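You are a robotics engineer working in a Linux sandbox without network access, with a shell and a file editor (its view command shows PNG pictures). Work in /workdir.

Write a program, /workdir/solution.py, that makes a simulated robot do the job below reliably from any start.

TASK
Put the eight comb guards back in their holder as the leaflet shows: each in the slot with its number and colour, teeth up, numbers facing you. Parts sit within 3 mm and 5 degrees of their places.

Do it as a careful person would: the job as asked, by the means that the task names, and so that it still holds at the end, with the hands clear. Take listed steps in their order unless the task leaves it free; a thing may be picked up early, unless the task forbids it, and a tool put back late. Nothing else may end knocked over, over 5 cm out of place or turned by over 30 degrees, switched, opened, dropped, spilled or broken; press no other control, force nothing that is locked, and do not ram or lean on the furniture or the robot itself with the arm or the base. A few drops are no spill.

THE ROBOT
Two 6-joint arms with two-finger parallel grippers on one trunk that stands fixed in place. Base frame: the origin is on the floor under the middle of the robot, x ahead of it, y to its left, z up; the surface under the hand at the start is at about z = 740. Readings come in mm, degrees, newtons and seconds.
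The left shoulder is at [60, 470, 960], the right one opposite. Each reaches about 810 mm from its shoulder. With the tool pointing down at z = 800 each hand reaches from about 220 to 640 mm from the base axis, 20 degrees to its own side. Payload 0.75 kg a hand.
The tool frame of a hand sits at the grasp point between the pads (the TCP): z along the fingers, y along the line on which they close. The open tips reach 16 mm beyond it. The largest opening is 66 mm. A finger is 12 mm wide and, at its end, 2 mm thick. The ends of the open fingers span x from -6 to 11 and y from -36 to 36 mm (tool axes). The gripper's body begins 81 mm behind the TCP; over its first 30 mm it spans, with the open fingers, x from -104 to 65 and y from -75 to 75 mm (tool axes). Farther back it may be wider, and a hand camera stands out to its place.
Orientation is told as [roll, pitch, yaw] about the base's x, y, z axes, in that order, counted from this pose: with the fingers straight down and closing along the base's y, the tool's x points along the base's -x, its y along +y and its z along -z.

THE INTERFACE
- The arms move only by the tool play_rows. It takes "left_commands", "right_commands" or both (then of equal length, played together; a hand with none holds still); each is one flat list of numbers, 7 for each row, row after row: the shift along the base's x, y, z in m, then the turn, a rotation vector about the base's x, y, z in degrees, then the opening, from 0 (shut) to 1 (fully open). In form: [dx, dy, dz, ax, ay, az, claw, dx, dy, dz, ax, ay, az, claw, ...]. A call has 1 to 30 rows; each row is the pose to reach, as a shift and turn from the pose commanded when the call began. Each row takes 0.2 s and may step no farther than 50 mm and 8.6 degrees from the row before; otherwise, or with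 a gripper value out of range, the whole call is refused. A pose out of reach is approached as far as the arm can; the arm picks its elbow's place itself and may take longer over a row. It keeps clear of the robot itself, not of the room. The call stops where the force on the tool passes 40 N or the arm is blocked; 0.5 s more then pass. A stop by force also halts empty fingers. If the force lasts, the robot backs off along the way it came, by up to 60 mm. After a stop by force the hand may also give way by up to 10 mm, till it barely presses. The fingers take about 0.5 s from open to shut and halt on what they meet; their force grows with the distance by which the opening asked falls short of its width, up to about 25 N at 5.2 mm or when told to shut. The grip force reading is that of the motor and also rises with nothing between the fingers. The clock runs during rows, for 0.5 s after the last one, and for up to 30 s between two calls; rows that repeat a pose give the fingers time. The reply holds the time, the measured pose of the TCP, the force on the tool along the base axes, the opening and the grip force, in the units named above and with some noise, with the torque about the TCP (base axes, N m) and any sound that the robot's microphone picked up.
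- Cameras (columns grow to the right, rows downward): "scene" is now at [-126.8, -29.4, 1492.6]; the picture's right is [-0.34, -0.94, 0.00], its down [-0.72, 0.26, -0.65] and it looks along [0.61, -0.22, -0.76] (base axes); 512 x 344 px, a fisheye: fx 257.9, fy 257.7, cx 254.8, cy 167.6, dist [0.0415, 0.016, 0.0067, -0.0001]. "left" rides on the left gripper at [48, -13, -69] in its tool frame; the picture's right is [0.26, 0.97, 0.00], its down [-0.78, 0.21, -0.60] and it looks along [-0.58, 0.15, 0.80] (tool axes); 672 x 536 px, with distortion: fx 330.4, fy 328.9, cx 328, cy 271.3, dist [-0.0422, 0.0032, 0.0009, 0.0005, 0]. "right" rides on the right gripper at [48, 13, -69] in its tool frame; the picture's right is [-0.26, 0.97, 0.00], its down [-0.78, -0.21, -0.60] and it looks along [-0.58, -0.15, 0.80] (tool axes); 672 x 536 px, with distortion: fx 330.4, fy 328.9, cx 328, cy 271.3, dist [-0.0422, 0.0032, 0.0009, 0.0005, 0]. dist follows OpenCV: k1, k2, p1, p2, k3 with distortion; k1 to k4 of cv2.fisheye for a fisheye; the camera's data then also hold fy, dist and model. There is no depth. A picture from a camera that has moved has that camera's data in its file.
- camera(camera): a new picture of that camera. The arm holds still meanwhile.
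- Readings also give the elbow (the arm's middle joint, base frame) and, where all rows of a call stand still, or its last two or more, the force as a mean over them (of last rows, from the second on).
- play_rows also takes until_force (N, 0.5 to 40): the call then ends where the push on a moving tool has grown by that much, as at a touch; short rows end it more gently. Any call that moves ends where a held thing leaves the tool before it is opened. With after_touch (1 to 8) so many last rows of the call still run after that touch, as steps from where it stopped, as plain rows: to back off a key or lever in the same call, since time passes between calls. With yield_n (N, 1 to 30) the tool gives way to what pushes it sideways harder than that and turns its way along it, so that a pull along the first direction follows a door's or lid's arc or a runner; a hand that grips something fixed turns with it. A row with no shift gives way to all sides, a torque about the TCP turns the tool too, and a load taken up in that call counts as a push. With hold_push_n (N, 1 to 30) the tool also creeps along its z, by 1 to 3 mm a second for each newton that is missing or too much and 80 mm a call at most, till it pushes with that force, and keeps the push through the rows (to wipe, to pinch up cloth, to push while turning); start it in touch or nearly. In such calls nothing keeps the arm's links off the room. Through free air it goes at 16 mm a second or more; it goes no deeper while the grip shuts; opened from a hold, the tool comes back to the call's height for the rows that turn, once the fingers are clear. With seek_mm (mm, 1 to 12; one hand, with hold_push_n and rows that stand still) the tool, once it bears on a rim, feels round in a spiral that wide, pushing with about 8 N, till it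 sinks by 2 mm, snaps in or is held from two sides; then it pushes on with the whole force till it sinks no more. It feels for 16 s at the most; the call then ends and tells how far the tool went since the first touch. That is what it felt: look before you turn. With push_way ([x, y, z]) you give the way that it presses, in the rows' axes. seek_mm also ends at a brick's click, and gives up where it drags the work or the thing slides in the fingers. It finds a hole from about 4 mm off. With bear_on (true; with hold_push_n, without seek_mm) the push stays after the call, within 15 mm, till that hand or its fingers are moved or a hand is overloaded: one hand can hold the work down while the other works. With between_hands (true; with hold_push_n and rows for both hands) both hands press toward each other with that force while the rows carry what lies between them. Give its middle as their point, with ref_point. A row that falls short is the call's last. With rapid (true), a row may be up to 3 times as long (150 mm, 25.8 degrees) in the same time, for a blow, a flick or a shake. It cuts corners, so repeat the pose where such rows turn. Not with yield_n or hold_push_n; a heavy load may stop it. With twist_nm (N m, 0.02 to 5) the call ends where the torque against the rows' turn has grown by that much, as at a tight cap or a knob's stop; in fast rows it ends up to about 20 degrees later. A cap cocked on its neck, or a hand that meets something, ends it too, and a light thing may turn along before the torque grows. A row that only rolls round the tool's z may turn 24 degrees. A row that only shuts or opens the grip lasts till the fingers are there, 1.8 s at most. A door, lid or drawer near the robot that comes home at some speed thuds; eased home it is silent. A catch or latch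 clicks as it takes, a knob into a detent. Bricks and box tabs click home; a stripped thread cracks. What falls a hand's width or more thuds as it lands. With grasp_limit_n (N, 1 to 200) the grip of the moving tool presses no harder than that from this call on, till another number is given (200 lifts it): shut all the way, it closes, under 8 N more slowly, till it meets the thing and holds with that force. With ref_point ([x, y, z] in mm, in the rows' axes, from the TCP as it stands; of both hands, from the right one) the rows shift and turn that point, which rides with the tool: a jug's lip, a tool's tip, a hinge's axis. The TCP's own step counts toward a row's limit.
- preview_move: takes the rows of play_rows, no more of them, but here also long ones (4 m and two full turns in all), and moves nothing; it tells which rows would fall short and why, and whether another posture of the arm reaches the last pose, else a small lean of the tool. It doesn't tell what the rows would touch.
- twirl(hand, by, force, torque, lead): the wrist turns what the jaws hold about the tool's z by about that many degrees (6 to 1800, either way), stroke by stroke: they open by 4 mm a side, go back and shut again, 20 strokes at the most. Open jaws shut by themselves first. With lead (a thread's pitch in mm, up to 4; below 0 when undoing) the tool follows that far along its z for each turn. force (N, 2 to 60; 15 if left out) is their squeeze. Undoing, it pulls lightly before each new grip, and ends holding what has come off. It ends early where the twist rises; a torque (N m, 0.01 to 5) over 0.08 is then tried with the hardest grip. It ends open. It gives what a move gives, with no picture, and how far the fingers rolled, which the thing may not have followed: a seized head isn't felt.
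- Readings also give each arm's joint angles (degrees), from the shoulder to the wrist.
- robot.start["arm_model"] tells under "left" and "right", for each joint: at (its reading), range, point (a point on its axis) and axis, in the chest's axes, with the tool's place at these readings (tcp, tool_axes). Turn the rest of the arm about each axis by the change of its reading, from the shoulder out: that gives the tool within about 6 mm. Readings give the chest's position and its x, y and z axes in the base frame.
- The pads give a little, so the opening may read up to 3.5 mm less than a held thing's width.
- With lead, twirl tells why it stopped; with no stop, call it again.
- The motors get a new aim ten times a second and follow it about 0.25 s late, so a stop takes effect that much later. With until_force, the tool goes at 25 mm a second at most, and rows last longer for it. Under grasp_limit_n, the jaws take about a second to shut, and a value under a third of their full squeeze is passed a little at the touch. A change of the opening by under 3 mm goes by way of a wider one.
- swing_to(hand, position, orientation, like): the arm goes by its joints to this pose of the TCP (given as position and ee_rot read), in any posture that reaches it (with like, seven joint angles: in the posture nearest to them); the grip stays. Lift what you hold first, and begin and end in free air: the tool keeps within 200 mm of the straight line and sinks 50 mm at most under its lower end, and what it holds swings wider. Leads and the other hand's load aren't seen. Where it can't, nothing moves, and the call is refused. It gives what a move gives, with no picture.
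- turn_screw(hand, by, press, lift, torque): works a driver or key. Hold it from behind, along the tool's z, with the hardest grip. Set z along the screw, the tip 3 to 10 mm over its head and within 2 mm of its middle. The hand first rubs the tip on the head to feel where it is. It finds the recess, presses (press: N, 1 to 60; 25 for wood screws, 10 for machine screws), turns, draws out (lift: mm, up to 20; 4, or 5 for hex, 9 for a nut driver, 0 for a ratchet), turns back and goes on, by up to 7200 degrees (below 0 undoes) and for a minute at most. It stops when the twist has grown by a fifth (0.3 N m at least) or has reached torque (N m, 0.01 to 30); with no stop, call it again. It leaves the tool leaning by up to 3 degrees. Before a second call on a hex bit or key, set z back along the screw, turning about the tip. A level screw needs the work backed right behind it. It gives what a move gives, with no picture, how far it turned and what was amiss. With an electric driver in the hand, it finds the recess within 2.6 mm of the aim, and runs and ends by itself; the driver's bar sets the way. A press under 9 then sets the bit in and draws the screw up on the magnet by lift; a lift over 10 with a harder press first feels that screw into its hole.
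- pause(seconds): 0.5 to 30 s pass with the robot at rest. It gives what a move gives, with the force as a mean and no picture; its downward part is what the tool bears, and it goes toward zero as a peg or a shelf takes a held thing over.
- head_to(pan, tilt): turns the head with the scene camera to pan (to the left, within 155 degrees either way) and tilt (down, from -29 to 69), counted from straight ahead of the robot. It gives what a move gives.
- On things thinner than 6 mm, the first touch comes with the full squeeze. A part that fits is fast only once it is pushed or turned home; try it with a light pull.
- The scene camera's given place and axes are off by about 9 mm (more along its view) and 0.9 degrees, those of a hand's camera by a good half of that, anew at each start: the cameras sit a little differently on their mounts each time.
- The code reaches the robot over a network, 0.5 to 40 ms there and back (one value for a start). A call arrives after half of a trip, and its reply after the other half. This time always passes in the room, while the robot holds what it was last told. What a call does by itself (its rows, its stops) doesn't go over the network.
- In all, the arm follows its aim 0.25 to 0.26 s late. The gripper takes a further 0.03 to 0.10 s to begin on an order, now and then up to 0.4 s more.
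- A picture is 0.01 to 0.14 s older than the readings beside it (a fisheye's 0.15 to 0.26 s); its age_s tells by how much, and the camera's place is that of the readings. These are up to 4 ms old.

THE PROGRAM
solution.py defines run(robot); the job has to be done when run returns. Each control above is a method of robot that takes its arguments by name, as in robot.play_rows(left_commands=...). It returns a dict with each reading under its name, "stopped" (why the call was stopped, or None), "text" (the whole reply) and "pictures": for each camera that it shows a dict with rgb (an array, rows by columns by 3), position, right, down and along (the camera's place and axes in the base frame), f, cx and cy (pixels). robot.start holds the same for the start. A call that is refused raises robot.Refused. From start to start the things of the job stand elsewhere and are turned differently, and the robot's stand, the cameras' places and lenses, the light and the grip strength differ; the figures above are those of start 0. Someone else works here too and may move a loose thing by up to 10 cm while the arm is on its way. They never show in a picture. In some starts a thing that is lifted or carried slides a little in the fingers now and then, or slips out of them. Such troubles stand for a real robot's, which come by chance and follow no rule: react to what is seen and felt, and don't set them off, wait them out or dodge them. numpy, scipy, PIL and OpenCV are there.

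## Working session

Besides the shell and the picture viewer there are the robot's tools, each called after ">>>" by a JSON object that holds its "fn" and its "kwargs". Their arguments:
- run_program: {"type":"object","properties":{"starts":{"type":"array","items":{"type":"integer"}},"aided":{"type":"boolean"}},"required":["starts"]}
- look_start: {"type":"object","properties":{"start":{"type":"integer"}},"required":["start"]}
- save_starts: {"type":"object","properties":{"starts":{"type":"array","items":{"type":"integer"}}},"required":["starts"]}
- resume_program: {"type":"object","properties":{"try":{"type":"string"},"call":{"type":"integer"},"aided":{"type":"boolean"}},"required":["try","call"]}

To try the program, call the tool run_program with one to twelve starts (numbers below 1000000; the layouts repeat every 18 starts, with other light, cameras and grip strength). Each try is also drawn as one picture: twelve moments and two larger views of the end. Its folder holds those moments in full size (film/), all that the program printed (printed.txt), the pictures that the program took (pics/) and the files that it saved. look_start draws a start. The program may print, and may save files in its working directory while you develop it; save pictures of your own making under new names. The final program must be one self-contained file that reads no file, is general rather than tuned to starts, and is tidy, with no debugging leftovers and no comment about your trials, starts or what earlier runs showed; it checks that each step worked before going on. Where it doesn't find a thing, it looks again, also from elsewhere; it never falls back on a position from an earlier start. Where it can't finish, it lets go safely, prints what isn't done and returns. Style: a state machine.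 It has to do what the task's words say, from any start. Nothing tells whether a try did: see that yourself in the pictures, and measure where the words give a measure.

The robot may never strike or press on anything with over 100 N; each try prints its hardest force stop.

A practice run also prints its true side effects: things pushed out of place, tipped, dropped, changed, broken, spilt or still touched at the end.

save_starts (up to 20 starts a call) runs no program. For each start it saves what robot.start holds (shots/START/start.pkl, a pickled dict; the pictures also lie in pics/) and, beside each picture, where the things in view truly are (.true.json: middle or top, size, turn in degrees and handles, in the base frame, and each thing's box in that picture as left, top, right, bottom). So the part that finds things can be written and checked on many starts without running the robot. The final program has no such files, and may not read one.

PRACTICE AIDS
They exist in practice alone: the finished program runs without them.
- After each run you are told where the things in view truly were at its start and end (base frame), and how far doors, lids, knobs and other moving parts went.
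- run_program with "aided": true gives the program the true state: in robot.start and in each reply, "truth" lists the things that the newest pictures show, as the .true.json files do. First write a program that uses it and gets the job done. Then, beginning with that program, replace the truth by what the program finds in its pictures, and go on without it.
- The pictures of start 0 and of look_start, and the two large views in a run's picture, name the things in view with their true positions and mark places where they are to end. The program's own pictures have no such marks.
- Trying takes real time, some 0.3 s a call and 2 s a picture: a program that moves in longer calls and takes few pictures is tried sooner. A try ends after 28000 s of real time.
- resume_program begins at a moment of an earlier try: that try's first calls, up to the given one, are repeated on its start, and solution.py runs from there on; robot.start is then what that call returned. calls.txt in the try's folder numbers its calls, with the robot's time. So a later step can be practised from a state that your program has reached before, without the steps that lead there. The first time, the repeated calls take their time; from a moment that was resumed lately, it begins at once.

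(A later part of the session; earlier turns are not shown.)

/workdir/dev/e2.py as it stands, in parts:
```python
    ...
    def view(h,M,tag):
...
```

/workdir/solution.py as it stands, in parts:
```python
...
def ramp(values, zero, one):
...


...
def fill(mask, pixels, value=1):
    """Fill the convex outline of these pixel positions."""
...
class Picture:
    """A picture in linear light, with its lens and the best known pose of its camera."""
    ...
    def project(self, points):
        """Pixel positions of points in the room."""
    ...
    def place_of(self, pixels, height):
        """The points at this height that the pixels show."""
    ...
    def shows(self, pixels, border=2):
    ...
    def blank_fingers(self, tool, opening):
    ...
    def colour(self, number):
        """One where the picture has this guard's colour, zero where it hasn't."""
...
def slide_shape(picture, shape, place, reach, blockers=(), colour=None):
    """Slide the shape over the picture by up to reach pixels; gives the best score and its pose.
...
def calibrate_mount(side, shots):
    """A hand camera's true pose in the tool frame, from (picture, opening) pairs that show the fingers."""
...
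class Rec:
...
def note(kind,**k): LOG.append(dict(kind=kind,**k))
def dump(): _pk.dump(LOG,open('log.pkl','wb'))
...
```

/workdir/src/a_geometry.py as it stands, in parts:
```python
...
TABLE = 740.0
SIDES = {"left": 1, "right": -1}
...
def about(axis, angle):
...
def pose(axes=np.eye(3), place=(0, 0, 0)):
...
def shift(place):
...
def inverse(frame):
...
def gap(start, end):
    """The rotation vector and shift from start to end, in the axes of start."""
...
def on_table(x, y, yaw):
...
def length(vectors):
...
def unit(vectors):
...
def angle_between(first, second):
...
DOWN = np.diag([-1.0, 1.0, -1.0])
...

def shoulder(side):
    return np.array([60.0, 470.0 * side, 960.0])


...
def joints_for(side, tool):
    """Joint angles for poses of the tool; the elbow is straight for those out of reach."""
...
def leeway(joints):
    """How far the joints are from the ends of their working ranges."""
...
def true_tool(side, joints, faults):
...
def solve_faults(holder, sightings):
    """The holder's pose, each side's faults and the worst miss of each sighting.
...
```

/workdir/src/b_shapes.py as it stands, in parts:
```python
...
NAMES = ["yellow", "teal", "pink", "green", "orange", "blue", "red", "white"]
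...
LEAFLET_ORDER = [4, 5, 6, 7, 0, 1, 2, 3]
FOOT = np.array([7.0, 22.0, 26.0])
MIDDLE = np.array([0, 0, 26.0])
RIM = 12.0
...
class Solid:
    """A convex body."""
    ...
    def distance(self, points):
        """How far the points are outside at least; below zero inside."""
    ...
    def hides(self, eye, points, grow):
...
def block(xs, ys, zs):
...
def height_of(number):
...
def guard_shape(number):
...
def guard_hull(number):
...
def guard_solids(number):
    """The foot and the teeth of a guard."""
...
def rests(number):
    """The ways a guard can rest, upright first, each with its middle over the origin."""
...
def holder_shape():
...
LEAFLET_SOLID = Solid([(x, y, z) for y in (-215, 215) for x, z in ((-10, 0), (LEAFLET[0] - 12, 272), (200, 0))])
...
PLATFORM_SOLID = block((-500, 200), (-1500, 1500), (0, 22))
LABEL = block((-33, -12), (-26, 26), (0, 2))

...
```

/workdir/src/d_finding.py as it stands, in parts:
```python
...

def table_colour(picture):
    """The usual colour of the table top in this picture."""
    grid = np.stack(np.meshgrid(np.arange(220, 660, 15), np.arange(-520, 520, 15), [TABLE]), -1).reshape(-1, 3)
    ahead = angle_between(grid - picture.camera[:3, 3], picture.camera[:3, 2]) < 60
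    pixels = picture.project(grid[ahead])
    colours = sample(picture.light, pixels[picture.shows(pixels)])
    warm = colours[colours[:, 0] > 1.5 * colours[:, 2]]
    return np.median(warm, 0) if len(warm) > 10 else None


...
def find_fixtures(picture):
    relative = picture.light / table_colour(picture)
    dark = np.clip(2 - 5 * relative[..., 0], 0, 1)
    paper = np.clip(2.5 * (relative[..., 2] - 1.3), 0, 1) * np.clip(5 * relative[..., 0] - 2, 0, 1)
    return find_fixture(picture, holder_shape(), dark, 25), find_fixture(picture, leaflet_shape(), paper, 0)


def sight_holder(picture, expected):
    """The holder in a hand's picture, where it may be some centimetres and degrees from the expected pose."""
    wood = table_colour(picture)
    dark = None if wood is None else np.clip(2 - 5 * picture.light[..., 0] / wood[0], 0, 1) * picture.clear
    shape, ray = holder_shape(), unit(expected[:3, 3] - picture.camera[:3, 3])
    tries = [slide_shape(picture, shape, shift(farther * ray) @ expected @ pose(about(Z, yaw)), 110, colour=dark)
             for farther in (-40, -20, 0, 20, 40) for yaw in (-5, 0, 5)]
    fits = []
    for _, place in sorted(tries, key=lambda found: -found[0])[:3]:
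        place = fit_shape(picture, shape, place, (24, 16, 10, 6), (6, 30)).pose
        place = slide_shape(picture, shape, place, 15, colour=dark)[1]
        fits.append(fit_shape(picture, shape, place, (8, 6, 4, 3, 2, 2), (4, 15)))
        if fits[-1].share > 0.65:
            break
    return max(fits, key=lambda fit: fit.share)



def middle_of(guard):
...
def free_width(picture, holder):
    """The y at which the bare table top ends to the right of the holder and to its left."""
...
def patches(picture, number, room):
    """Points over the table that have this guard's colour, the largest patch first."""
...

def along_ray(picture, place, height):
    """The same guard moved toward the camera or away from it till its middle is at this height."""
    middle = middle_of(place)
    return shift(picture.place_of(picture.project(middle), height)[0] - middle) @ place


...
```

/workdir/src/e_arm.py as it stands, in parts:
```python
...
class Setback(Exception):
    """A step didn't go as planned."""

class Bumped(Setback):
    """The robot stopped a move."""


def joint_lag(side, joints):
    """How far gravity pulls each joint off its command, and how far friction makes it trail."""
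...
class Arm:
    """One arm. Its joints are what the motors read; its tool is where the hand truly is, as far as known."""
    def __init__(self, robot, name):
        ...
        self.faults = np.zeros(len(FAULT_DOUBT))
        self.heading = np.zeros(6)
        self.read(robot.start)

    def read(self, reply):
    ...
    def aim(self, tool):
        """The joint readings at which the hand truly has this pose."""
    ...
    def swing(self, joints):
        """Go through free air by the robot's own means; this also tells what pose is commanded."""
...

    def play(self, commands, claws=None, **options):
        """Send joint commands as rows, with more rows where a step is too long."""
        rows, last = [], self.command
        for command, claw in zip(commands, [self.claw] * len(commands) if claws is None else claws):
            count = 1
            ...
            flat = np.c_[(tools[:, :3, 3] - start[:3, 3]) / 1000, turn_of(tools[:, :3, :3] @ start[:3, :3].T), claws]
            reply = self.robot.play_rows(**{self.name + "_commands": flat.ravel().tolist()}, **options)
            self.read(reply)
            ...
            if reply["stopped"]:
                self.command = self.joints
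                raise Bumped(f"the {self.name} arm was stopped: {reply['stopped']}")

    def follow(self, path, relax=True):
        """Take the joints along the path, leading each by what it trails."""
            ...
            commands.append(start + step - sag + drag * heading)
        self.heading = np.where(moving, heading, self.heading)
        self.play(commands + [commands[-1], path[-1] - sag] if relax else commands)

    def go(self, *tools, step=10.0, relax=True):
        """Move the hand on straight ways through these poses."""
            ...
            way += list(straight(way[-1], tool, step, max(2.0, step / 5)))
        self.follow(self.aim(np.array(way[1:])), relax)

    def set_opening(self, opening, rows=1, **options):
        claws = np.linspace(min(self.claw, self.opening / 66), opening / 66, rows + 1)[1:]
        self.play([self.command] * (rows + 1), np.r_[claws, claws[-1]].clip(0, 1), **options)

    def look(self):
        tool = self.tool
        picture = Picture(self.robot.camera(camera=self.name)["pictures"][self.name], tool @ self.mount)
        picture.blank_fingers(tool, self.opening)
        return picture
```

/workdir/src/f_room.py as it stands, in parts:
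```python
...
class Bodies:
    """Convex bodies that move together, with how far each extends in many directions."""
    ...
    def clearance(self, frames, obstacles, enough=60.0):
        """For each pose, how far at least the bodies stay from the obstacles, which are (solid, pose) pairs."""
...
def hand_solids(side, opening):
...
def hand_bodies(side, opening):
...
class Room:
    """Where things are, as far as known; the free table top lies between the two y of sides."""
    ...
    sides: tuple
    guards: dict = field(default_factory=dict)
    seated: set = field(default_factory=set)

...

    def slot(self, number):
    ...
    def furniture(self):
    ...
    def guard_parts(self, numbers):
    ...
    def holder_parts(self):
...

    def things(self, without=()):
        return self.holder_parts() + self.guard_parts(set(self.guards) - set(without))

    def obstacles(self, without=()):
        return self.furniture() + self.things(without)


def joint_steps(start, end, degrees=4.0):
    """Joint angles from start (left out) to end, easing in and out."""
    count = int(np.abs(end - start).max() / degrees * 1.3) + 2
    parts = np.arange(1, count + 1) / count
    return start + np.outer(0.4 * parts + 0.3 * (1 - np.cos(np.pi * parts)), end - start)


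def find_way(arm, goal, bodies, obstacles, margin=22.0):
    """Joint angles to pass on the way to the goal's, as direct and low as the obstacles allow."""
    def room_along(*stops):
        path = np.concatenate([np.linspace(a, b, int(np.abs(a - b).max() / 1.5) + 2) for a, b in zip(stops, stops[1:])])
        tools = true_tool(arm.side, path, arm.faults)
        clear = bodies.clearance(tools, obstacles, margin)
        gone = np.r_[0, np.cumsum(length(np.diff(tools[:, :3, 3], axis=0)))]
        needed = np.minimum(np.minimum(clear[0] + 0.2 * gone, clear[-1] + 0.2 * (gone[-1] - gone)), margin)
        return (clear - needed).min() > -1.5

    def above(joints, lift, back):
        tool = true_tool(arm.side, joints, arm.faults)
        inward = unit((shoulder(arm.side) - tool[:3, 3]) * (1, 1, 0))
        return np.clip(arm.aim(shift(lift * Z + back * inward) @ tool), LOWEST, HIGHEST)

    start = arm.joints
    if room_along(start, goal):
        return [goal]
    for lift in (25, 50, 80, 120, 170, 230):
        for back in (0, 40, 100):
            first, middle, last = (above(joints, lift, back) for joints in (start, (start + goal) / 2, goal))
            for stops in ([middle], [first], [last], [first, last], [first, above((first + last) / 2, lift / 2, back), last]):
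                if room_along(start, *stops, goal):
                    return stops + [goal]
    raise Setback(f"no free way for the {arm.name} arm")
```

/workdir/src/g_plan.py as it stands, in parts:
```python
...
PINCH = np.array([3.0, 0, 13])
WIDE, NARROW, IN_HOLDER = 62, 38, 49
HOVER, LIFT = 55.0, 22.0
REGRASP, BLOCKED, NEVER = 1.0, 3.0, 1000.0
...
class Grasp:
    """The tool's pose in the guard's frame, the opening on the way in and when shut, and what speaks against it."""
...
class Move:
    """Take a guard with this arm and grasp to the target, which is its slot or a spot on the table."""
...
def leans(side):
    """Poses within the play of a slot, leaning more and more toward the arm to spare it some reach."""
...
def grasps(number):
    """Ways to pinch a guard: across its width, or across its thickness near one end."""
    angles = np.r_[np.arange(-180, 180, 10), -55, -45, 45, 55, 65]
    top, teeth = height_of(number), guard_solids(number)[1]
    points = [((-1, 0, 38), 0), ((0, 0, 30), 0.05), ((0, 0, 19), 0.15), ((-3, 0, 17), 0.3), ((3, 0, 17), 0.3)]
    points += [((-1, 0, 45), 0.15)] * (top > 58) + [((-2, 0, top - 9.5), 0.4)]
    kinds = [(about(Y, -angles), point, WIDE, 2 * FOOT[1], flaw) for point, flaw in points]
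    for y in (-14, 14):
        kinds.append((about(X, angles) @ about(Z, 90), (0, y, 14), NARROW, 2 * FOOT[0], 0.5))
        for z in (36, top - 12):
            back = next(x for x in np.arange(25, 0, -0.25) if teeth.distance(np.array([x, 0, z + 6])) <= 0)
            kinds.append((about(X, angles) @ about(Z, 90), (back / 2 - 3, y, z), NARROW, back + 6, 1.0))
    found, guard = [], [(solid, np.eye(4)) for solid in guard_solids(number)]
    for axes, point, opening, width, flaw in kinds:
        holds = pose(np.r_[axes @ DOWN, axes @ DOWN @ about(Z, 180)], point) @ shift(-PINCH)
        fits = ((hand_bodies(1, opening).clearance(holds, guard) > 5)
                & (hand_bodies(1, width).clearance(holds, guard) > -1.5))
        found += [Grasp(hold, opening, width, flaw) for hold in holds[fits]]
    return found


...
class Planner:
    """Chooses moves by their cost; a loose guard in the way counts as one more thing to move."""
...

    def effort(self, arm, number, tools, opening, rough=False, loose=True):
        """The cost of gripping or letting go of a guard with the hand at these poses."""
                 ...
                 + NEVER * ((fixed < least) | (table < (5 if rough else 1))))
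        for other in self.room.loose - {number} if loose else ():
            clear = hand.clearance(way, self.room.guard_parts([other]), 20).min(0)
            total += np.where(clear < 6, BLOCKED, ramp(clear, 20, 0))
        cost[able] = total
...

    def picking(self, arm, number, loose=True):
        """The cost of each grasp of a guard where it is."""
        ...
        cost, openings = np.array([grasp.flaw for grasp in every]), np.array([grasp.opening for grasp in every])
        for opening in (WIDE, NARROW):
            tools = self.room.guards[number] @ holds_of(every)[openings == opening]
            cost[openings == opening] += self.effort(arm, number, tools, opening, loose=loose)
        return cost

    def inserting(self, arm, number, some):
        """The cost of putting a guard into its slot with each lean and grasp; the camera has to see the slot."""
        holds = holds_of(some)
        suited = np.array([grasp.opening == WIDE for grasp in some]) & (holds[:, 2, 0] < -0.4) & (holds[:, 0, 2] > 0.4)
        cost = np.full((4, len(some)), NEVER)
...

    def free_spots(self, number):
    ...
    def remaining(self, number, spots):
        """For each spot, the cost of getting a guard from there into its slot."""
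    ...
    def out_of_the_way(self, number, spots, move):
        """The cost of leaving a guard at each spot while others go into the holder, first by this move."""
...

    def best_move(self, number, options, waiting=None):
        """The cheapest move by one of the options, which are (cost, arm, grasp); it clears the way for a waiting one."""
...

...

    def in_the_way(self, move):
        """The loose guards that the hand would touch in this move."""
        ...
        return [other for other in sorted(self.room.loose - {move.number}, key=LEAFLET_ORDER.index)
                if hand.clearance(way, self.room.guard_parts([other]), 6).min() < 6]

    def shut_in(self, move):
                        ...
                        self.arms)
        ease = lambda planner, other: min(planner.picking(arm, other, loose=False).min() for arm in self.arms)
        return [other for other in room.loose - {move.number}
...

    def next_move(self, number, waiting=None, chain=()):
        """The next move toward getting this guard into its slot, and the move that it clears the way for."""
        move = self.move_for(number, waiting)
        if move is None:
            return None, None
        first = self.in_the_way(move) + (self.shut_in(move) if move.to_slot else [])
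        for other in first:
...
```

```bash
cd /workdir; export OMP_NUM_THREADS=1 OPENBLAS_NUM_THREADS=1; python3 - <<'E'
p='src/g_plan.py'; s=open(p).read()
i=s.index('    angles = np.r_[np.arange(-180'); j=s.index('    found, guard = [], ')
s=s[:i]+'''    top, teeth = height_of(number), guard_solids(number)[1]
    back_at = lambda z: next(x for x in np.arange(25, 0, -0.25) if teeth.distance(np.array([x, 0, z])) <= 0)
    around, slanting = np.r_[np.arange(-180, 180, 10), 55, 65], np.arange(25, 71, 2.5)
    points = [((-1, 0, 38), 0), ((0, 0, 30), 0.05), ((0, 0, 19), 0.15), ((-3, 0, 17), 0.3), ((3, 0, 17), 0.3)]
    points += [((-1, 0, 45), 0.15)] * (top > 58)
    kinds = [(about(Y, -around), point, WIDE, 2 * FOOT[1], flaw) for point, flaw in points]
    for way, x in ((1, -2), (-1, min(back_at(top - 9.5) - 4, 4))):
        kinds += [(about(Z, skew) @ about(Y, -way * slanting), (x, 0, top - 9.5), WIDE, 2 * FOOT[1], 0.4 + abs(skew) / 10)
                  for skew in (0, -8, 8)]
        kinds.append((about(X, around) @ about(Z, 90), (0, -14 * way, 14), NARROW, 2 * FOOT[0], 0.5))
        kinds += [(about(X, way * slanting) @ about(Z, 90), (back_at(z + 6) / 2 - 3, -14 * way, z), NARROW, back_at(z + 6) + 6, 1.0)
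                  for z in (36, top - 12)]
'''+s[j:]
s=s.replace('''        fits = ((hand_bodies(1, opening).clearance(holds, guard) > 5)
                & (hand_bodies(1, width).clearance(holds, guard) > -1.5))''','''        fits = ((hand_bodies(1, opening).clearance(holds, guard) > 5)
                & (hand_bodies(1, width).clearance(holds, guard) > -1.7))''')
s=s.replace('''& (holds[:, 2, 0] < -0.4) & (holds[:, 0, 2] > 0.4)''','''& (holds[:, 2, 0] < -0.4) & (holds[:, 0, 2] > 0.4)''')
open(p,'w').write(s)
E
python3 tmp/p1.py 8 10 6 > tmp/o0 & python3 tmp/p1.py 12 13 7 > tmp/o1; wait; cat tmp/o0 tmp/o1 | cut -c1-300
```

```text
8 13 53s oR:W40@50u>S[2.2] bR:W30@38o>(360,-400)[1.2] bR:W40@38u>S[0.1] rL:W-10@38u>(310,80)[1.2] rR:W60@38u>S[0.2] wR:W-30@38u>(410,-320)[1.4] wR:W60@38u>S[0.3] yR:W30@38u>S[0.0] tL:T25@42u>(310,80)[2.4] tR:W30@38u>S[0.1] pR:W55@38u>S[0.0] gL:W-10@38u>(310,80)[1.2] gR:W55@38u>S[0.0]
10 15 62s oL:W55@38u>S[0.3] bR:W0@38o>(260,-80)[2.6] bL:W65@52u>S[1.5] rR:W-20@38u>(360,-80)[1.6] rR:W60@38u>S[0.6] wR:W-20@38u>(410,-160)[1.3] wR:W60@38u>S[0.2] yR:W10@38o>(310,-80)[1.1] yL:W55@38u>S[0.1] tL:T30@14o>(410,320)[2.4] tL:W55@38u>S[0.4] pR:W-30@38o>(410,-400)[1.2] pR:W50@38u>S[0.2] gL:W
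6 12 43s oL:W30@38u>S[0.2] bR:T-32@50o>(260,-160)[3.4] bL:W55@45u>S[0.3] rR:W45@55u>S[1.1] wR:W60@38u>S[0.4] yR:W-40@38u>(410,0)[1.6] yL:W30@38u>S[0.0] tL:W-20@38u>(410,320)[1.5] tL:W50@38u>S[0.0] pR:W50@38u>S[0.2] gL:W-10@38u>(310,80)[1.0] gR:W60@38u>S[0.0]
12 13 63s *tL:W-42@44o>(260,320)[2.6] oL:W30@38u>S[0.2] bR:W-40@38o>(260,-80)[1.4] bL:W55@45u>S[0.3] rR:W38@54u>S[1.5] wR:W50@38u>S[0.5] yR:W-10@38o>(360,-80)[1.1] yL:W30@38u>S[0.0] tL:W40@38u>S[0.1] pL:W-20@38o>(410,0)[1.2] pR:W50@38u>S[0.2] gL:W-20@38o>(360,0)[1.1] gR:W60@38u>S[0.0]
13 12 45s oL:W-10@38u>(410,400)[1.0] *bL:T45@50o>(260,240)[3.5] oL:W40@38u>S[0.0] bL:W50@45u>S[0.3] rL:W60@45u>S[0.9] wR:W50@38u>S[0.6] yR:W10@38u>(360,-80)[1.1] yL:W30@38u>S[0.0] tL:W30@38u>S[0.1] pR:W-10@38u>(410,-80)[1.3] pR:W40@38u>S[0.3] gR:W30@38u>S[0.3]
7 13 64s *bL:W48@52u>(310,240)[2.3] oL:W30@38u>S[0.2] bL:W50@45u>S[0.2] rL:W55@45u>S[0.7] wR:W-20@38o>(360,-80)[1.2] wR:W55@38u>S[0.2] yR:W0@38o>(310,-80)[1.1] yL:W30@38u>S[0.0] tL:W-10@38o>(410,80)[1.0] tL:W50@38u>S[0.0] pR:W50@38u>S[0.3] gL:W-10@38u>(310,80)[1.1] gR:W55@38u>S[0.1]
```

```bash
cd /workdir; export OMP_NUM_THREADS=1 OPENBLAS_NUM_THREADS=1; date; python3 - <<'E'
# ---- finding
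p='src/d_finding.py'; s=open(p).read()
i=s.index('def along_ray')
s=s[:i]+'''def at_height(picture, place, height):
    """The same guard moved toward the camera or away from it till its middle is at this height."""
    middle = middle_of(place)
    return shift(picture.place_of(picture.project(middle), height)[0] - middle) @ place


def turned(place, axis, angles, centre=None):
    """A guard turned about an axis of the room, through its middle unless a centre is given."""
    centre = middle_of(place) if centre is None else centre
    return shift(centre) @ pose(about(axis, angles)) @ shift(-centre) @ place


def unlike(first, second):
    """How many degrees and mm two poses of a guard are apart."""
    return length(gap(first, second)[:3]), length(middle_of(first) - middle_of(second))


def settled(number, place):
    """The pose of rest on the table that this one stands for, or this one if it is far from any."""
    for rest in rests(number):
        upright = (place @ inverse(rest))[:3, :3]
        resting = on_table(*middle_of(place)[:2], np.degrees(np.arctan2(upright[1, 0], upright[0, 0]))) @ rest
        if max(unlike(place, resting)) < 8:
            return resting
    return place


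class Spotter:
    """Finds the pose of one guard in one picture, behind the blockers."""

    def __init__(self, picture, number, blockers):
        self.picture, self.number, self.blockers = picture, number, blockers
        self.shape, self.eye = guard_shape(number), picture.camera[:3, 3]
        self.colour = picture.colour(number) * (0.4 if NAMES[number] == "white" else 1)

    def pixels(self, place, mm):
        return int(mm * self.picture.focal[0] / length(middle_of(place) - self.eye)) + 2

    def slide(self, places, mm, count):
        """The best of these poses, each slid across the view by up to so many mm."""
        tries = []
        for place in places:
            score, moved = slide_shape(self.picture, self.shape, place, self.pixels(place, mm), self.blockers, self.colour)
            tries.append((score, shift(middle_of(moved) - middle_of(place)) @ place))
        return [place for _, place in sorted(tries, key=lambda found: -found[0])[:count]]

    def fit(self, places, level):
        """Fits from these poses, the best first."""
        fits = [fit_shape(self.picture, self.shape, place, (self.pixels(place, 2), self.pixels(place, 1.2), 3, 2, 2),
                          (4, 4), self.blockers, level) for place in places]
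        return sorted(fits, key=lambda fit: -fit.share)

    def deeper(self, place, depths):
        return shift(np.outer(depths, unit(middle_of(place) - self.eye))) @ place

    def track(self, expected, axis, angles, level=False, enough=0.55):
        """The guard near where it is expected, where it may have turned about this axis by these angles."""
        best = self.fit([expected] + self.slide([expected], 10, 1), level)[0]
        if best.share < enough:
            places = [place for one in turned(expected, axis, np.array(angles)) for place in self.deeper(one, (-12, -6, 0, 6, 12))]
            best = max([best] + self.fit(self.slide(places, 22, 5), level), key=lambda fit: fit.share)
        return best

    def search(self, point, ways):
        """Fits of the guard near this point, resting on the table in one of these ways."""
        def lower(places):
            return [at_height(self.picture, place, TABLE + middle_of(rest)[2]) for place in places]

        fits = []
        for rest in ways:
            places = lower(turned(shift(point - middle_of(rest)) @ rest, Z, np.arange(0, 360, 10)))
            for place in lower(self.slide(places, 28, 6)):
                fits += self.fit(lower(self.slide(turned(place, Z, np.array([-4, 0, 4])), 6, 1)), level=True)
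        return sorted(fits, key=lambda fit: -fit.share)

    def search_anyhow(self, point):
        """Fits of the guard near this point, however it lies or leans."""
        chance = np.random.default_rng(0)
        places = pose(Rotation.from_quat(chance.normal(size=(1200, 4))).as_matrix(), point) @ shift(-MIDDLE)
        places = self.slide([at_height(self.picture, place, TABLE + chance.uniform(12, 62)) for place in places], 22, 14)
        for spread in (9, 5, 3):
            places = [self.slide([place] + [turned(one, unit(chance.normal(size=3)), spread * chance.normal(1.2, 0.6))
                                            for one in self.deeper(place, chance.normal(0, spread, 16))], 6, 1)[0]
                      for place in places]
        return self.fit(places, level=False)

    def has_its_colour(self, place):
        """Whether the guard's own colour is the main one within its outline."""
        outline = np.zeros_like(self.colour)
        fill(outline, self.picture.project(carry(place, guard_hull(self.number).corners)))
        amounts = [(self.picture.colour(other) * outline).sum() * (0.4 if name == "white" else 1) for other, name in enumerate(NAMES)]
        return amounts[self.number] > max(0.6 * max(amounts), 0.015 * outline.sum())
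'''
s=s.replace('''    wood = table_colour(picture)
    dark = None if wood is None else np.clip(2 - 5 * picture.light[..., 0] / wood[0], 0, 1) * picture.clear
''','''    dark = ramp(picture.light[..., 0] / picture.wood[0], 0.4, 0.2) * picture.clear
''')
s=s.replace('''    relative = picture.light / table_colour(picture)
    dark = np.clip(2 - 5 * relative[..., 0], 0, 1)
    paper = np.clip(2.5 * (relative[..., 2] - 1.3), 0, 1) * np.clip(5 * relative[..., 0] - 2, 0, 1)
''','''    red, _, blue = np.moveaxis(picture.light / picture.wood, -1, 0)
    dark, paper = ramp(red, 0.4, 0.2), ramp(blue, 1.3, 1.7) * ramp(red, 0.4, 0.6)
''')
s=s.replace('''def table_colour(picture):
    """The usual colour of the table top in this picture."""''','''def table_colours(picture):
    """Colours of the table top in this picture."""''')
s=s.replace('''    warm = colours[colours[:, 0] > 1.5 * colours[:, 2]]
    return np.median(warm, 0) if len(warm) > 10 else None''','''    return colours[colours[:, 0] > 1.5 * colours[:, 2]]''')
open(p,'w').write(s)

# ---- arm
p='src/e_arm.py'; s=open(p).read()
s=s.replace('''        self.heading = np.zeros(6)
        self.read(robot.start)''','''        self.woods = np.array([(0.4, 0.25, 0.12)], np.float32)
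        self.rest = joints_for(self.side, pose(DOWN, (250, 470 * self.side, 1050)))
        self.parked = False
        self.read(robot.start)''')
s=s.replace("        self.heading = np.where(moving, heading, self.heading)\n","")
s=s.replace('''        for command, claw in zip(commands, [self.claw] * len(commands) if claws is None else claws):''','''        for command, claw in zip(np.clip(commands, *STOPS), [self.claw] * len(commands) if claws is None else claws):''')
s=s.replace('''                self.command = self.joints
                raise Bumped(f"the {self.name} arm was stopped: {reply['stopped']}")''','''                self.command = self.joints - joint_lag(self.side, self.joints)[0]
                raise Stopped(f"the {self.name} arm was stopped: {reply['stopped']}")''')
s=s.replace("class Bumped(Setback)","class Stopped(Setback)")
s=s.replace("def play(self, commands, claws=None, **options):","def play(self, commands, claws=None):").replace('flat.ravel().tolist()}, **options)','flat.ravel().tolist()})')
s=s.replace("def follow(self, path, relax=True):","def follow(self, path):").replace("self.play(commands + [commands[-1], path[-1] - sag] if relax else commands)","self.parked = False\n        self.play(commands + [commands[-1], path[-1] - sag])")
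s=s.replace("def go(self, *tools, step=10.0, relax=True):","def go(self, *tools, step=10.0):").replace("self.follow(self.aim(np.array(way[1:])), relax)","self.follow(self.aim(np.array(way[1:])))")
s=s.replace("def set_opening(self, opening, rows=1, **options):","def set_opening(self, opening, rows=1):").replace(".clip(0, 1), **options)",".clip(0, 1))")
s=s.replace('''        picture.blank_fingers(tool, self.opening)
''','''        picture.blank_fingers(tool, self.opening)
        if len(self.woods) < 6000:
            self.woods = np.r_[self.woods, table_colours(picture)]
        picture.wood = np.median(self.woods, 0)
''')
open(p,'w').write(s)
p='src/a_geometry.py'; s=open(p).read()
s=s.replace('''

def shoulder(side):''','''STOPS = np.array([(-173, -102, 19, -173, 3, -173), (173, 69.7, 176, 173, 125, 173)])


def shoulder(side):''')
open(p,'w').write(s)

# ---- room
p='src/f_room.py'; s=open(p).read()
i=s.index('    def things(self')
s=s[:i]+'''    def things(self, without=()):
        return self.holder_parts() + self.guard_parts(set(self.guards) - set(without))

    def obstacles(self, without=()):
        return self.furniture() + self.things(without)


def joint_steps(start, end, degrees=5.0):
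    """Joint angles from start (left out) to end, easing in and out."""
    count = int(np.abs(end - start).max() / degrees * 1.3) + 2
    parts = np.arange(1, count + 1) / count
    return start + np.outer(0.4 * parts + 0.3 * (1 - np.cos(np.pi * parts)), end - start)


def find_way(arm, goal, bodies, obstacles, keep_high):
    """Joint angles to pass on the way to the goal's, as direct as the obstacles allow.

    With keep_high the way also stays over the height of the guards, except at its ends.
    """
    def is_free(stops, margin, slack):
        path = np.concatenate([np.linspace(a, b, int(np.abs(a - b).max() / 1.5) + 2) for a, b in zip(stops, stops[1:])])
        tools = true_tool(arm.side, path, arm.faults)
        gone = np.r_[0, np.cumsum(length(np.diff(tools[:, :3, 3], axis=0)))]
        for things, wanted, slope in [(obstacles, margin, 0.2)] + [([GUARD_LAYER], 8, 0.45)] * keep_high:
            clear = bodies.clearance(tools, things, wanted)
            needed = np.minimum(clear[0] + slope * np.maximum(gone - slack, 0),
                                clear[-1] + slope * np.maximum(gone[-1] - gone - slack, 0))
            if (clear - needed.clip(max=wanted)).min() < -1.5:
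                return False
        return True

    def above(joints, lift, back):
        tool = true_tool(arm.side, joints, arm.faults)
        inward = unit((shoulder(arm.side) - tool[:3, 3]) * (1, 1, 0))
        return np.clip(arm.aim(shift(lift * Z + back * inward) @ tool), *STOPS)

    def ways():
        yield [goal]
        for lift in (25, 50, 80, 120, 170, 230):
            for back in (0, 40, 100):
                first, middle, last = (above(joints, lift, back) for joints in (start, (start + goal) / 2, goal))
                yield from ([middle, goal], [first, goal], [last, goal], [first, last, goal],
                            [first, above((first + last) / 2, lift / 2, back), last, goal])

    start = arm.joints
    for margin, slack in ((22, 0), (14, 40), (8, 90)):
        for stops in ways():
            if is_free([start] + stops, margin, slack):
                return stops
    raise Setback(f"there is no free way for the {arm.name} arm")
'''
s=s.replace('''    guards: dict = field''','''    guards: dict = field''')
open(p,'w').write(s)
p='src/b_shapes.py'; s=open(p).read()
s=s.replace("LABEL = block(","GUARD_LAYER = block((-500, 2000), (-1500, 1500), (0, 68)), shift(TABLE * Z)\nLABEL = block(")
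open(p,'w').write(s)

# ---- planner
p='src/g_plan.py'; s=open(p).read()
s=s.replace("WIDE, NARROW, IN_HOLDER = 62, 38, 49","WIDE, SNUG, NARROW = 62, 50, 38").replace("IN_HOLDER","SNUG")
s=s.replace('''        found += [Grasp(hold, opening, width, flaw) for hold in holds[fits]]
''','''        found += [Grasp(hold, opening, width, flaw) for hold in holds[fits]]
        found += [Grasp(hold, SNUG, width, flaw + 1) for hold in holds[fits] if opening == WIDE and flaw < 0.5]
''')
s=s.replace("def effort(self, arm, number, tools, opening, rough=False, loose=True):","def effort(self, arm, number, tools, opening, blocked=BLOCKED, rough=False):")
s=s.replace('''        for other in self.room.loose - {number} if loose else ():
            clear = hand.clearance(way, self.room.guard_parts([other]), 20).min(0)
            total += np.where(clear < 6, BLOCKED, ramp(clear, 20, 0))''','''        for other in self.room.loose - {number} if blocked else ():
            clear = hand.clearance(way, self.room.guard_parts([other]), 20).min(0)
            total += np.where(clear < ELBOW_ROOM, blocked, ramp(clear, 20, 0))''')
s=s.replace("HOVER, LIFT = 55.0, 22.0","HOVER, LIFT, ELBOW_ROOM = 55.0, 22.0, 5.0")
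s=s.replace("def picking(self, arm, number, loose=True):","def picking(self, arm, number, blocked=BLOCKED):").replace("for opening in (WIDE, NARROW):","for opening in (WIDE, SNUG, NARROW):").replace("tools, opening, loose=loose)","tools, opening, blocked)")
s=s.replace("def inserting(self, arm, number, some):","def inserting(self, arm, number, some, blocked=BLOCKED):").replace("[grasp.opening == WIDE for grasp in some]","[grasp.opening != NARROW for grasp in some]").replace("self.effort(arm, number, tools, SNUG) +","self.effort(arm, number, tools, SNUG, blocked) +")
s=s.replace("planner.picking(arm, other, loose=False)","planner.picking(arm, other, blocked=0)")
s=s.replace("self.room.guard_parts([other]), 6).min() < 6]","self.room.guard_parts([other]), ELBOW_ROOM).min() < ELBOW_ROOM]")
i=s.index('    def best_move'); j=s.index('    def in_the_way')
s=s[:i]+'''    def to_slot(self, number, arm, some, costs, blocked=BLOCKED):
        """The cheapest move straight into the slot with one of these grasps, whose costs so far are given."""
        total = costs + self.inserting(arm, number, some, blocked)
        lean, best = np.unravel_index(total.argmin(), total.shape)
        return Move(number, arm, some[best], self.room.slot(number) @ leans(arm.side)[lean], True, total.min())

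    def to_table(self, number, options, waiting):
        """The cheapest move to a free spot by one of the options, which are (cost, arm, grasp)."""
        spots = self.free_spots(number)
        left = self.remaining(number, spots) + REGRASP
        left += 0.0003 * length(spots[:, :3, 3] - self.room.guards[number][:3, 3])
        if waiting is not None:
            left = left.clip(0, 20) + self.out_of_the_way(number, spots, waiting)
        best = Move(number, None, None, None, False, NEVER)
        for cost, arm, grasp in sorted(options, key=lambda option: option[0]):
            hopeful = np.flatnonzero(cost + left < best.cost)
            total = cost + left[hopeful] + self.effort(arm, number, spots[hopeful] @ grasp.hold, grasp.opening, NEVER, rough=True)
            if total.min(initial=NEVER) < best.cost:
                best = Move(number, arm, grasp, spots[hopeful[total.argmin()]], False, total.min())
        return best

    def to_any_rest(self, number, arm, grasp):
        """The cheapest move that leaves a held guard on the table at all, upright or not."""
        places = np.concatenate([self.free_spots(number) @ rest for rest in rests(number)])
        total = self.effort(arm, number, places @ grasp.hold, grasp.opening, NEVER)
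        total += 0.002 * length(places[:, :3, 3] - arm.tool[:3, 3])
        return Move(number, arm, grasp, places[total.argmin()], False, total.min())

    def move_for(self, number, waiting):
        """The cheapest move of this guard: toward its slot, or out of the way of a waiting move."""
        every = grasps(number)
        costs = [self.picking(arm, number) for arm in self.arms]
        moves = [self.to_slot(number, arm, every, cost) for arm, cost in zip(self.arms, costs) if waiting is None]
        if all(move.cost > np.min(costs) + REGRASP for move in moves):
            moves.append(self.to_table(number, [(cost, arm, grasp) for arm, some in zip(self.arms, costs)
                                                for cost, grasp in zip(some, every) if cost < NEVER], waiting))
        return min(moves, key=lambda move: move.cost)

    def move_held(self, move, grasp, waiting):
        """The move to go on with, now that the guard is known to sit in the hand like this."""
        number, arm = move.number, move.arm
        if move.to_slot:
            best = self.to_slot(number, arm, [grasp], 0, NEVER)
        else:
            cost = self.effort(arm, number, (move.target @ grasp.hold)[None], grasp.opening, NEVER)[0]
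            best = replace(move, grasp=grasp, cost=cost if cost < 1 else NEVER)
        if best.cost >= NEVER:
            best = self.to_table(number, [(0, arm, grasp)], waiting)
        return best if best.cost < NEVER else self.to_any_rest(number, arm, grasp)

'''+s[j:]
s=s.replace('''        if move is None:
            return None, None
        first =''','''        if move.cost >= NEVER:
            return None, None
        first =''')
open(p,'w').write(s)
E
cat > src/h_job.py <<'E'


# ---------------------------------------------------------------- the job

MOST_MOVES = 9
SURE, LIKELY, FAINT = 0.6, 0.48, 0.3


class Job:
    """The state machine. Each state is a method that returns the next state, or None at the end."""

    def __init__(self, robot):
        self.robot = robot
        self.arms = [Arm(robot, name) for name in SIDES]
        self.chance = np.random.default_rng(0)
        self.room = self.planner = self.scene_camera = None
        self.move = self.waiting = self.holder_seen = None
        self.holding = False
        self.hints = {number: [] for number in LEAFLET_ORDER}
        self.marks = {}
        self.moves = dict.fromkeys(LEAFLET_ORDER, 0)
        self.searches = dict.fromkeys(LEAFLET_ORDER, 0)
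        self.setbacks = self.inspections = 0

    def run(self):
        state = self.find_holder
        while state is not None:
            try:
                state = state()
            except (Setback, self.robot.Refused) as trouble:
                print(f"{state.__name__}: {trouble}")
                self.setbacks += 1
                state = None if self.setbacks > 50 else self.recover if self.setbacks < 40 else self.finish
        undone = [NAMES[number] for number in LEAFLET_ORDER if self.room is None or number not in self.room.seated]
        print("Not in the holder: " + ", ".join(undone) if undone else "All eight guards are in the holder.")

    # ---- states

    def find_holder(self):
        for arm in self.arms:
            arm.swing(arm.rest)
            arm.parked = True
        for pan, tilt in ((0, 50), (-15, 50), (15, 50), (0, 40), (0, 60)):
            self.robot.head_to(pan=pan, tilt=tilt)
            picture = self.scene()
            (holder, holder_score), (leaflet, leaflet_score) = find_fixtures(picture)
            if min(holder_score, leaflet_score) > 0.8:
                self.room, self.scene_camera = Room(holder, leaflet, free_width(picture, holder)), picture.camera
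                self.planner = Planner(self.room, self.arms)
                return self.calibrate
        print("The holder and its leaflet are not to be seen.")
        return None

    def calibrate(self):
        """Learn how each camera sits on its hand and how each arm's readings are off, by looking at the holder."""
        sightings = []
        for arm in self.arms:
            self.learn_mount(arm)
            for _ in range(3):
                for joints in self.holder_views(arm):
                    self.travel(arm, joints)
                    fit = sight_holder(arm.look(), self.room.holder)
                    if fit.share > 0.45:
                        sightings.append((arm.side, arm.joints, inverse(arm.tool) @ fit.pose))
                sightings = self.learn_faults(sightings)
                if sum(side == arm.side for side, _, _ in sightings) >= 5:
                    break
            else:
                print(f"The {arm.name} hand can't make out the holder.")
                return self.finish
        return self.overview

    def overview(self):
        """With the arms out of the way, see whether the loose guards are still where they were."""
        self.park_all()
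        picture = self.scene()
        for number in set(LEAFLET_ORDER) - self.room.seated:
            points = patches(picture, number, self.room)
            if number in self.room.guards:
                middle = middle_of(self.room.guards[number])
                mark = next((point for point in points if length(point - middle) < 55), np.zeros(3))
                if length(mark - self.marks.get(number, mark if mark.any() else middle)) > 12:
                    self.forget(number)
                self.marks[number] = mark
            if number not in self.room.guards:
                self.hints[number] = points[:1] + self.hints[number] + points[1:3]
        return self.search if self.missing() else self.choose

    def search(self):
        """Look closely wherever a missing guard's colour was seen, and then all over the table."""
        right, left = self.room.sides
        sweep = [np.array([x, y, TABLE]) for y in np.linspace(left - 160, right + 160, 5) for x in (340, 600)]
        followed = []
        while self.missing():
            leads = [(number, point) for number in self.missing() for point in self.hints[number]
                     if not any(other == number and length(point - done) < 35 for other, done in followed)]
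            if leads and len(followed) < 30:
                followed.append(min(leads, key=lambda lead: self.is_explained(lead[1])))
                self.examine(*followed[-1])
            elif sweep:
                self.notice(self.look_at(sweep.pop(), 290))
            else:
                for number in self.missing():
                    self.searches[number] += 1
                    self.hints[number] = []
                return self.overview
        return self.choose

    def choose(self):
        """Plan the next move for the first guard, in the leaflet's order, that isn't in its slot."""
        for number in LEAFLET_ORDER:
            if number in self.room.loose and self.moves[number] < MOST_MOVES:
                self.move, self.waiting = self.planner.next_move(number)
                if self.move is not None and self.moves[self.move.number] < MOST_MOVES:
                    self.moves[self.move.number] += 1
                    return self.approach
                self.moves[number] += MOST_MOVES // 2 + 1
                self.forget(number)
                return self.overview
        return self.inspect

    def approach(self):
        """Bring the open hand near the guard, and see that the guard is still there."""
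        number, arm, grasp = self.move.number, self.move.arm, self.move.grasp
        expected = self.room.guards[number]
        self.travel(arm, self.lookout(arm, expected @ grasp.hold))
        arm.set_opening(grasp.opening)
        place = self.sight_guard(arm.look(), number, expected)
        if max(unlike(place, expected)) > 9:
            return self.choose
        arm.go(place @ grasp.hold @ shift(-HOVER * Z), place @ grasp.hold @ shift(-22 * Z))
        return self.grip

    def grip(self):
        number, arm, grasp = self.move.number, self.move.arm, self.move.grasp
        expected = arm.tool @ shift(22 * Z) @ inverse(grasp.hold)
        place = self.sight_guard(arm.look(), number, expected)
        if max(unlike(place, expected)) > 9:
            raise Setback(f"the {NAMES[number]} guard has moved")
        arm.go(place @ grasp.hold @ shift(-14 * Z), place @ grasp.hold, step=5)
        self.move.grasp = replace(grasp, hold=inverse(place) @ arm.tool)
        arm.set_opening(0, rows=3)
        if abs(arm.opening + 1 - grasp.width) > 6:
            self.forget(number)
            raise Setback(f"the fingers missed the {NAMES[number]} guard")
        self.holding = True
        self.marks.pop(number, None)
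        arm.go(shift(LIFT * Z) @ arm.tool, step=5)
        self.check_hold()
        return self.carry

    def carry(self):
        self.move = move = self.planner.move_held(self.move, self.move.grasp, self.waiting)
        if move.cost >= NEVER:
            self.let_go()
            raise Setback(f"there is no place for the {NAMES[move.number]} guard as it is held")
        tool = move.target @ move.grasp.hold
        tool = shift((RIM + 8) * Z) @ tool @ shift(-30 * Z) if move.to_slot else shift(LIFT * Z) @ tool
        self.travel(move.arm, move.arm.aim(tool))
        if self.check_hold()[1]:
            return self.carry
        return self.insert if move.to_slot else self.set_down

    def set_down(self):
        move, arm = self.move, self.move.arm
        arm.go(shift(6 * Z) @ move.target @ move.grasp.hold, step=5)
        if self.check_hold()[1]:
            arm.go(shift(LIFT * Z) @ arm.tool)
            return self.carry
        for depth in (2, 5):
            tool = shift(-depth * Z) @ move.target @ move.grasp.hold
            arm.go(tool, step=2)
            if arm.tool[2, 3] > tool[2, 3] + 1.5:
                break
        return self.release

    def insert(self):
        """Line the guard up over its slot by sight and lower it in; if it catches, lift it and line up again."""
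        move, arm = self.move, self.move.arm
        self.holder_seen = self.room.holder
        for aside in (0, 0.6, -0.6, 1.2, -1.2):
            for _ in range(4):
                error, slid = self.hold_over_slot(RIM + 4, aside)
                if slid or (np.abs(error) < (1.2, 1.5, 0.9, 0.4, 0.8, 2.5)).all():
                    break
            for height in () if slid else (RIM - 5, 0):
                error, slid = self.hold_over_slot(height, aside * (height > 0))
                if slid or abs(error[5]) > 2.6 or length(error[:3]) > 3.5:
                    break
            else:
                if not slid:
                    return self.release
            arm.go(shift(max(RIM + 6 - self.height_in_slot(), 0) * Z) @ arm.tool, step=4)
            if slid:
                arm.go(arm.tool @ shift(-30 * Z))
                return self.carry
        self.move.to_slot = False
        raise Setback(f"the {NAMES[move.number]} guard won't go into its slot")

    def release(self):
        """Let go, draw back and see how the guard stands."""
        move, arm = self.move, self.move.arm
        place = arm.tool @ inverse(move.grasp.hold)
        self.holding = False
        self.room.guards[move.number] = self.room.slot(move.number) if move.to_slot else settled(move.number, place)
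        arm.set_opening(SNUG if move.to_slot else move.grasp.opening, rows=4)
        arm.go(shift(Z) @ arm.tool @ shift(-HOVER * Z), step=6)
        picture = arm.look()
        if move.to_slot:
            self.check_seat(picture, move.number)
        else:
            self.sight_guard(picture, move.number, self.room.guards[move.number])
        return self.overview

    def recover(self):
        """Get the hands into free air after a setback, and go on from what is there."""
        if self.room is None:
            return self.find_holder
        for arm in self.arms:
            if not arm.parked:
                self.withdraw(arm)
        if self.holding:
            self.check_hold()
            return self.carry
        return self.overview if all(arm.faults.any() for arm in self.arms) else self.calibrate

    def inspect(self):
        """Look the filled holder over once more."""
        self.inspections += 1
        for side in SIDES.values():
            numbers = [number for number in self.room.seated if slot(number)[1, 3] * side > 0]
            if numbers:
                picture = self.look_at(carry(self.room.holder, np.array([(10, 60 * side, 55)]))[0], 200,
                                       facing=self.room.holder[:3, 0])
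                for number in numbers:
                    self.check_seat(picture, number, glance=True)
        undone = [number for number in set(LEAFLET_ORDER) - self.room.seated
                  if self.moves[number] < MOST_MOVES and self.searches[number] < 2]
        return self.overview if undone and self.inspections < 4 else self.finish

    def finish(self):
        if self.holding:
            self.let_go()
        self.park_all()

    # ---- moving

    def travel(self, arm, joints):
        for other in self.arms:
            if other is not arm:
                self.park(other)
        solids, without = hand_solids(arm.side, arm.opening), []
        carrying = self.holding and arm is self.move.arm
        if carrying:
            without = [self.move.number]
            solids += [Solid(carry(inverse(self.move.grasp.hold), part.corners)) for part in guard_solids(self.move.number)]
        stops = [arm.joints] + find_way(arm, joints, Bodies(solids), self.room.obstacles(without), keep_high=not carrying)
        arm.follow(np.concatenate([joint_steps(start, end) for start, end in zip(stops, stops[1:])]))

    def park(self, arm):
        if not arm.parked:
            arm.parked = True
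            try:
                self.travel(arm, arm.rest)
            finally:
                arm.parked = False
            arm.swing(arm.rest)
            arm.parked = True

    def park_all(self):
        for arm in self.arms:
            self.park(arm)

    def withdraw(self, arm):
        """Back the hand out of whatever it is near, lift it, and take up the robot's commanded pose again."""
        carrying = self.holding and arm is self.move.arm
        if carrying and arm.opening < self.move.grasp.width - 7:
            self.lose_hold()
        elif not carrying and arm.tool[2, 3] < TABLE + 110:
            arm.set_opening(max(arm.opening + 4, NARROW if self.move is None else self.move.grasp.opening), rows=2)
            arm.go(arm.tool @ shift(-25 * Z))
        arm.go(shift(np.clip(TABLE + (110 if self.holding else 140) - arm.tool[2, 3], 1, None) * Z) @ arm.tool)
        arm.swing(np.clip(arm.joints, *STOPS))

    def let_go(self):
        """Lower the held guard onto whatever is under it and open the hand."""
        move, arm = self.move, self.move.arm
        solids = hand_solids(arm.side, arm.opening)
        solids += [Solid(carry(inverse(move.grasp.hold), part.corners)) for part in guard_solids(move.number)]
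        way = shift(np.outer(np.arange(0, 300, 2), -Z)) @ arm.tool
        arm.go(way[(Bodies(solids).clearance(way, self.room.obstacles([move.number])) < 1).argmax()], step=5)
        self.lose_hold()
        arm.set_opening(move.grasp.opening, rows=4)
        self.withdraw(arm)

    def lookout(self, arm, tool):
        """Joint angles on the way to this grip from which the guard is in view, with the hand still high."""
        tools = np.array([shift(up * Z) @ tool @ shift(-back * Z) for up in (0, 20, 40, 60) for back in (HOVER, 75, 100)])
        hand, joints = hand_bodies(arm.side, WIDE), arm.aim(tools)
        good = ((leeway(joints) > 0) & (np.abs(joints - joints[0]).max(1) < 50) & (hand.clearance(tools, [GUARD_LAYER]) > 3)
                & (hand.clearance(tools, self.room.obstacles(), 12) >= 12))
        return joints[good.argmax()]

    def hold_over_slot(self, height, aside):
        """Bring the guard to this height over its seat; gives how far it is seen to be off, and whether it slid."""
        move, arm = self.move, self.move.arm
        seat = shift((aside, 0, height)) @ inverse(self.room.holder) @ move.target
        arm.go(self.holder_seen @ seat @ move.grasp.hold, step=4)
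        picture, slid = self.check_hold()
        place = arm.tool @ inverse(move.grasp.hold)
        self.holder_seen = self.sight_holder_near(picture, {**self.room.guards, move.number: place})
        return gap(self.holder_seen @ seat, place), slid

    def height_in_slot(self):
        return (self.move.arm.tool @ inverse(self.move.grasp.hold))[2, 3] - self.move.target[2, 3]

    # ---- looking

    def scene(self):
        self.robot.pause(seconds=0.5)
        picture = Picture(self.robot.camera(camera="scene")["pictures"]["scene"], self.scene_camera)
        picture.wood = np.median(np.r_[table_colours(picture), self.arms[0].woods[:1]], 0)
        return picture

    def learn_mount(self, arm):
        best = 0
        for x, y in ((330, 300), (300, 200), (380, 380)):
            self.travel(arm, joints_for(arm.side, pose(about(Y, 20) @ DOWN, (x, y * arm.side, 950))))
            shots = []
            for opening in (40, 66):
                arm.set_opening(opening)
                picture = arm.look()
                picture.clear[:] = 1
                shots.append((picture, arm.opening))
            mount, quality = calibrate_mount(arm.side, shots)
            if quality > best:
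                arm.mount, best = mount, quality
            if best > 0.8:
                break

    def holder_views(self, arm):
        """Seven postures, as unlike as may be, from which the hand sees the holder."""
        count = 2500
        heading, lean, roll, back = self.chance.uniform((0, 0, 0, 130), (360, 60, 360, 260), (count, 4)).T
        tools = pose(about(Z, heading) @ about(Y, -lean) @ about(Z, roll) @ DOWN, self.room.holder[:3, 3] + 20 * Z)
        tools = tools @ shift(-18 * X - np.outer(back, Z))
        joints = joints_for(arm.side, tools)
        able = (leeway(joints) > 8) & (joints[:, 2] > 36) & (np.abs(joints[:, 5]) < 130)
        joints = joints[able][hand_bodies(arm.side, 66).clearance(tools[able], self.room.obstacles() + [GUARD_LAYER]) > 38]
        if len(joints) < 7:
            raise Setback(f"the {arm.name} hand can't get near the holder")
        spread = joints * (4, 4, 3, 1, 2, 0.3)
        chosen = [length(spread - np.median(spread, 0)).argmin()]
        while len(chosen) < 7:
            chosen.append(length(spread[:, None] - spread[chosen]).min(1).argmax())
        return sorted(joints[chosen], key=lambda angles: angles[5])

    def learn_faults(self, sightings):
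        """Bring the arms, the holder and the scene camera into agreement; gives the sightings that agree."""
        while len(sightings) >= 3:
            holder, faults, misses = solve_faults(self.room.holder, sightings)
            if misses.max() < 6:
                change = holder @ inverse(self.room.holder)
                self.room.holder, self.room.leaflet = holder, change @ self.room.leaflet
                self.scene_camera = change @ self.scene_camera
                for arm in self.arms:
                    arm.faults = faults[arm.side]
                break
            del sightings[misses.argmax()]
        return sightings

    def look_at(self, point, distance, facing=None, avoid=()):
        """A hand's picture of this point, if possible along the facing direction and not from the avoided ones."""
        heading, lean, roll, scale = self.chance.uniform((0, 15, 0, 0.85), (360, 48, 360, 1.25), (1500, 4)).T
        cameras = pose(about(Z, heading) @ about(Y, -lean) @ about(Z, roll) @ DOWN, point) @ shift(np.outer(-distance * scale, Z))
        rays = cameras[:, :3, 2]
        cost = scale + sum(ramp(angle_between(rays, ray), 45, 0) for ray in avoid)
        if facing is not None:
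            cost = cost + 2 * ramp(np.abs(rays @ facing), 0.55, 0)
        for solid, place in self.room.holder_parts() + [(LEAFLET_SOLID, self.room.leaflet)]:
            local = carry(inverse(place), np.r_[[point], cameras[:, :3, 3]])
            cost = cost + 2 * solid.hides(local[0], local[1:], 0)
        views = []
        for arm in self.arms:
            tools = cameras @ inverse(arm.mount)
            joints = joints_for(arm.side, tools)
            able = np.flatnonzero((leeway(joints) > 6) & (joints[:, 2] > 36))
            able = able[hand_bodies(arm.side, 66).clearance(tools[able], self.room.obstacles() + [GUARD_LAYER], 20) >= 20]
            total = cost + np.abs(joints - arm.joints).max(1) / 150 + 0.4 * ramp(leeway(joints), 20, 5) + 0.2 * arm.parked
            views += [(total[index], arm, tools[index]) for index in able]
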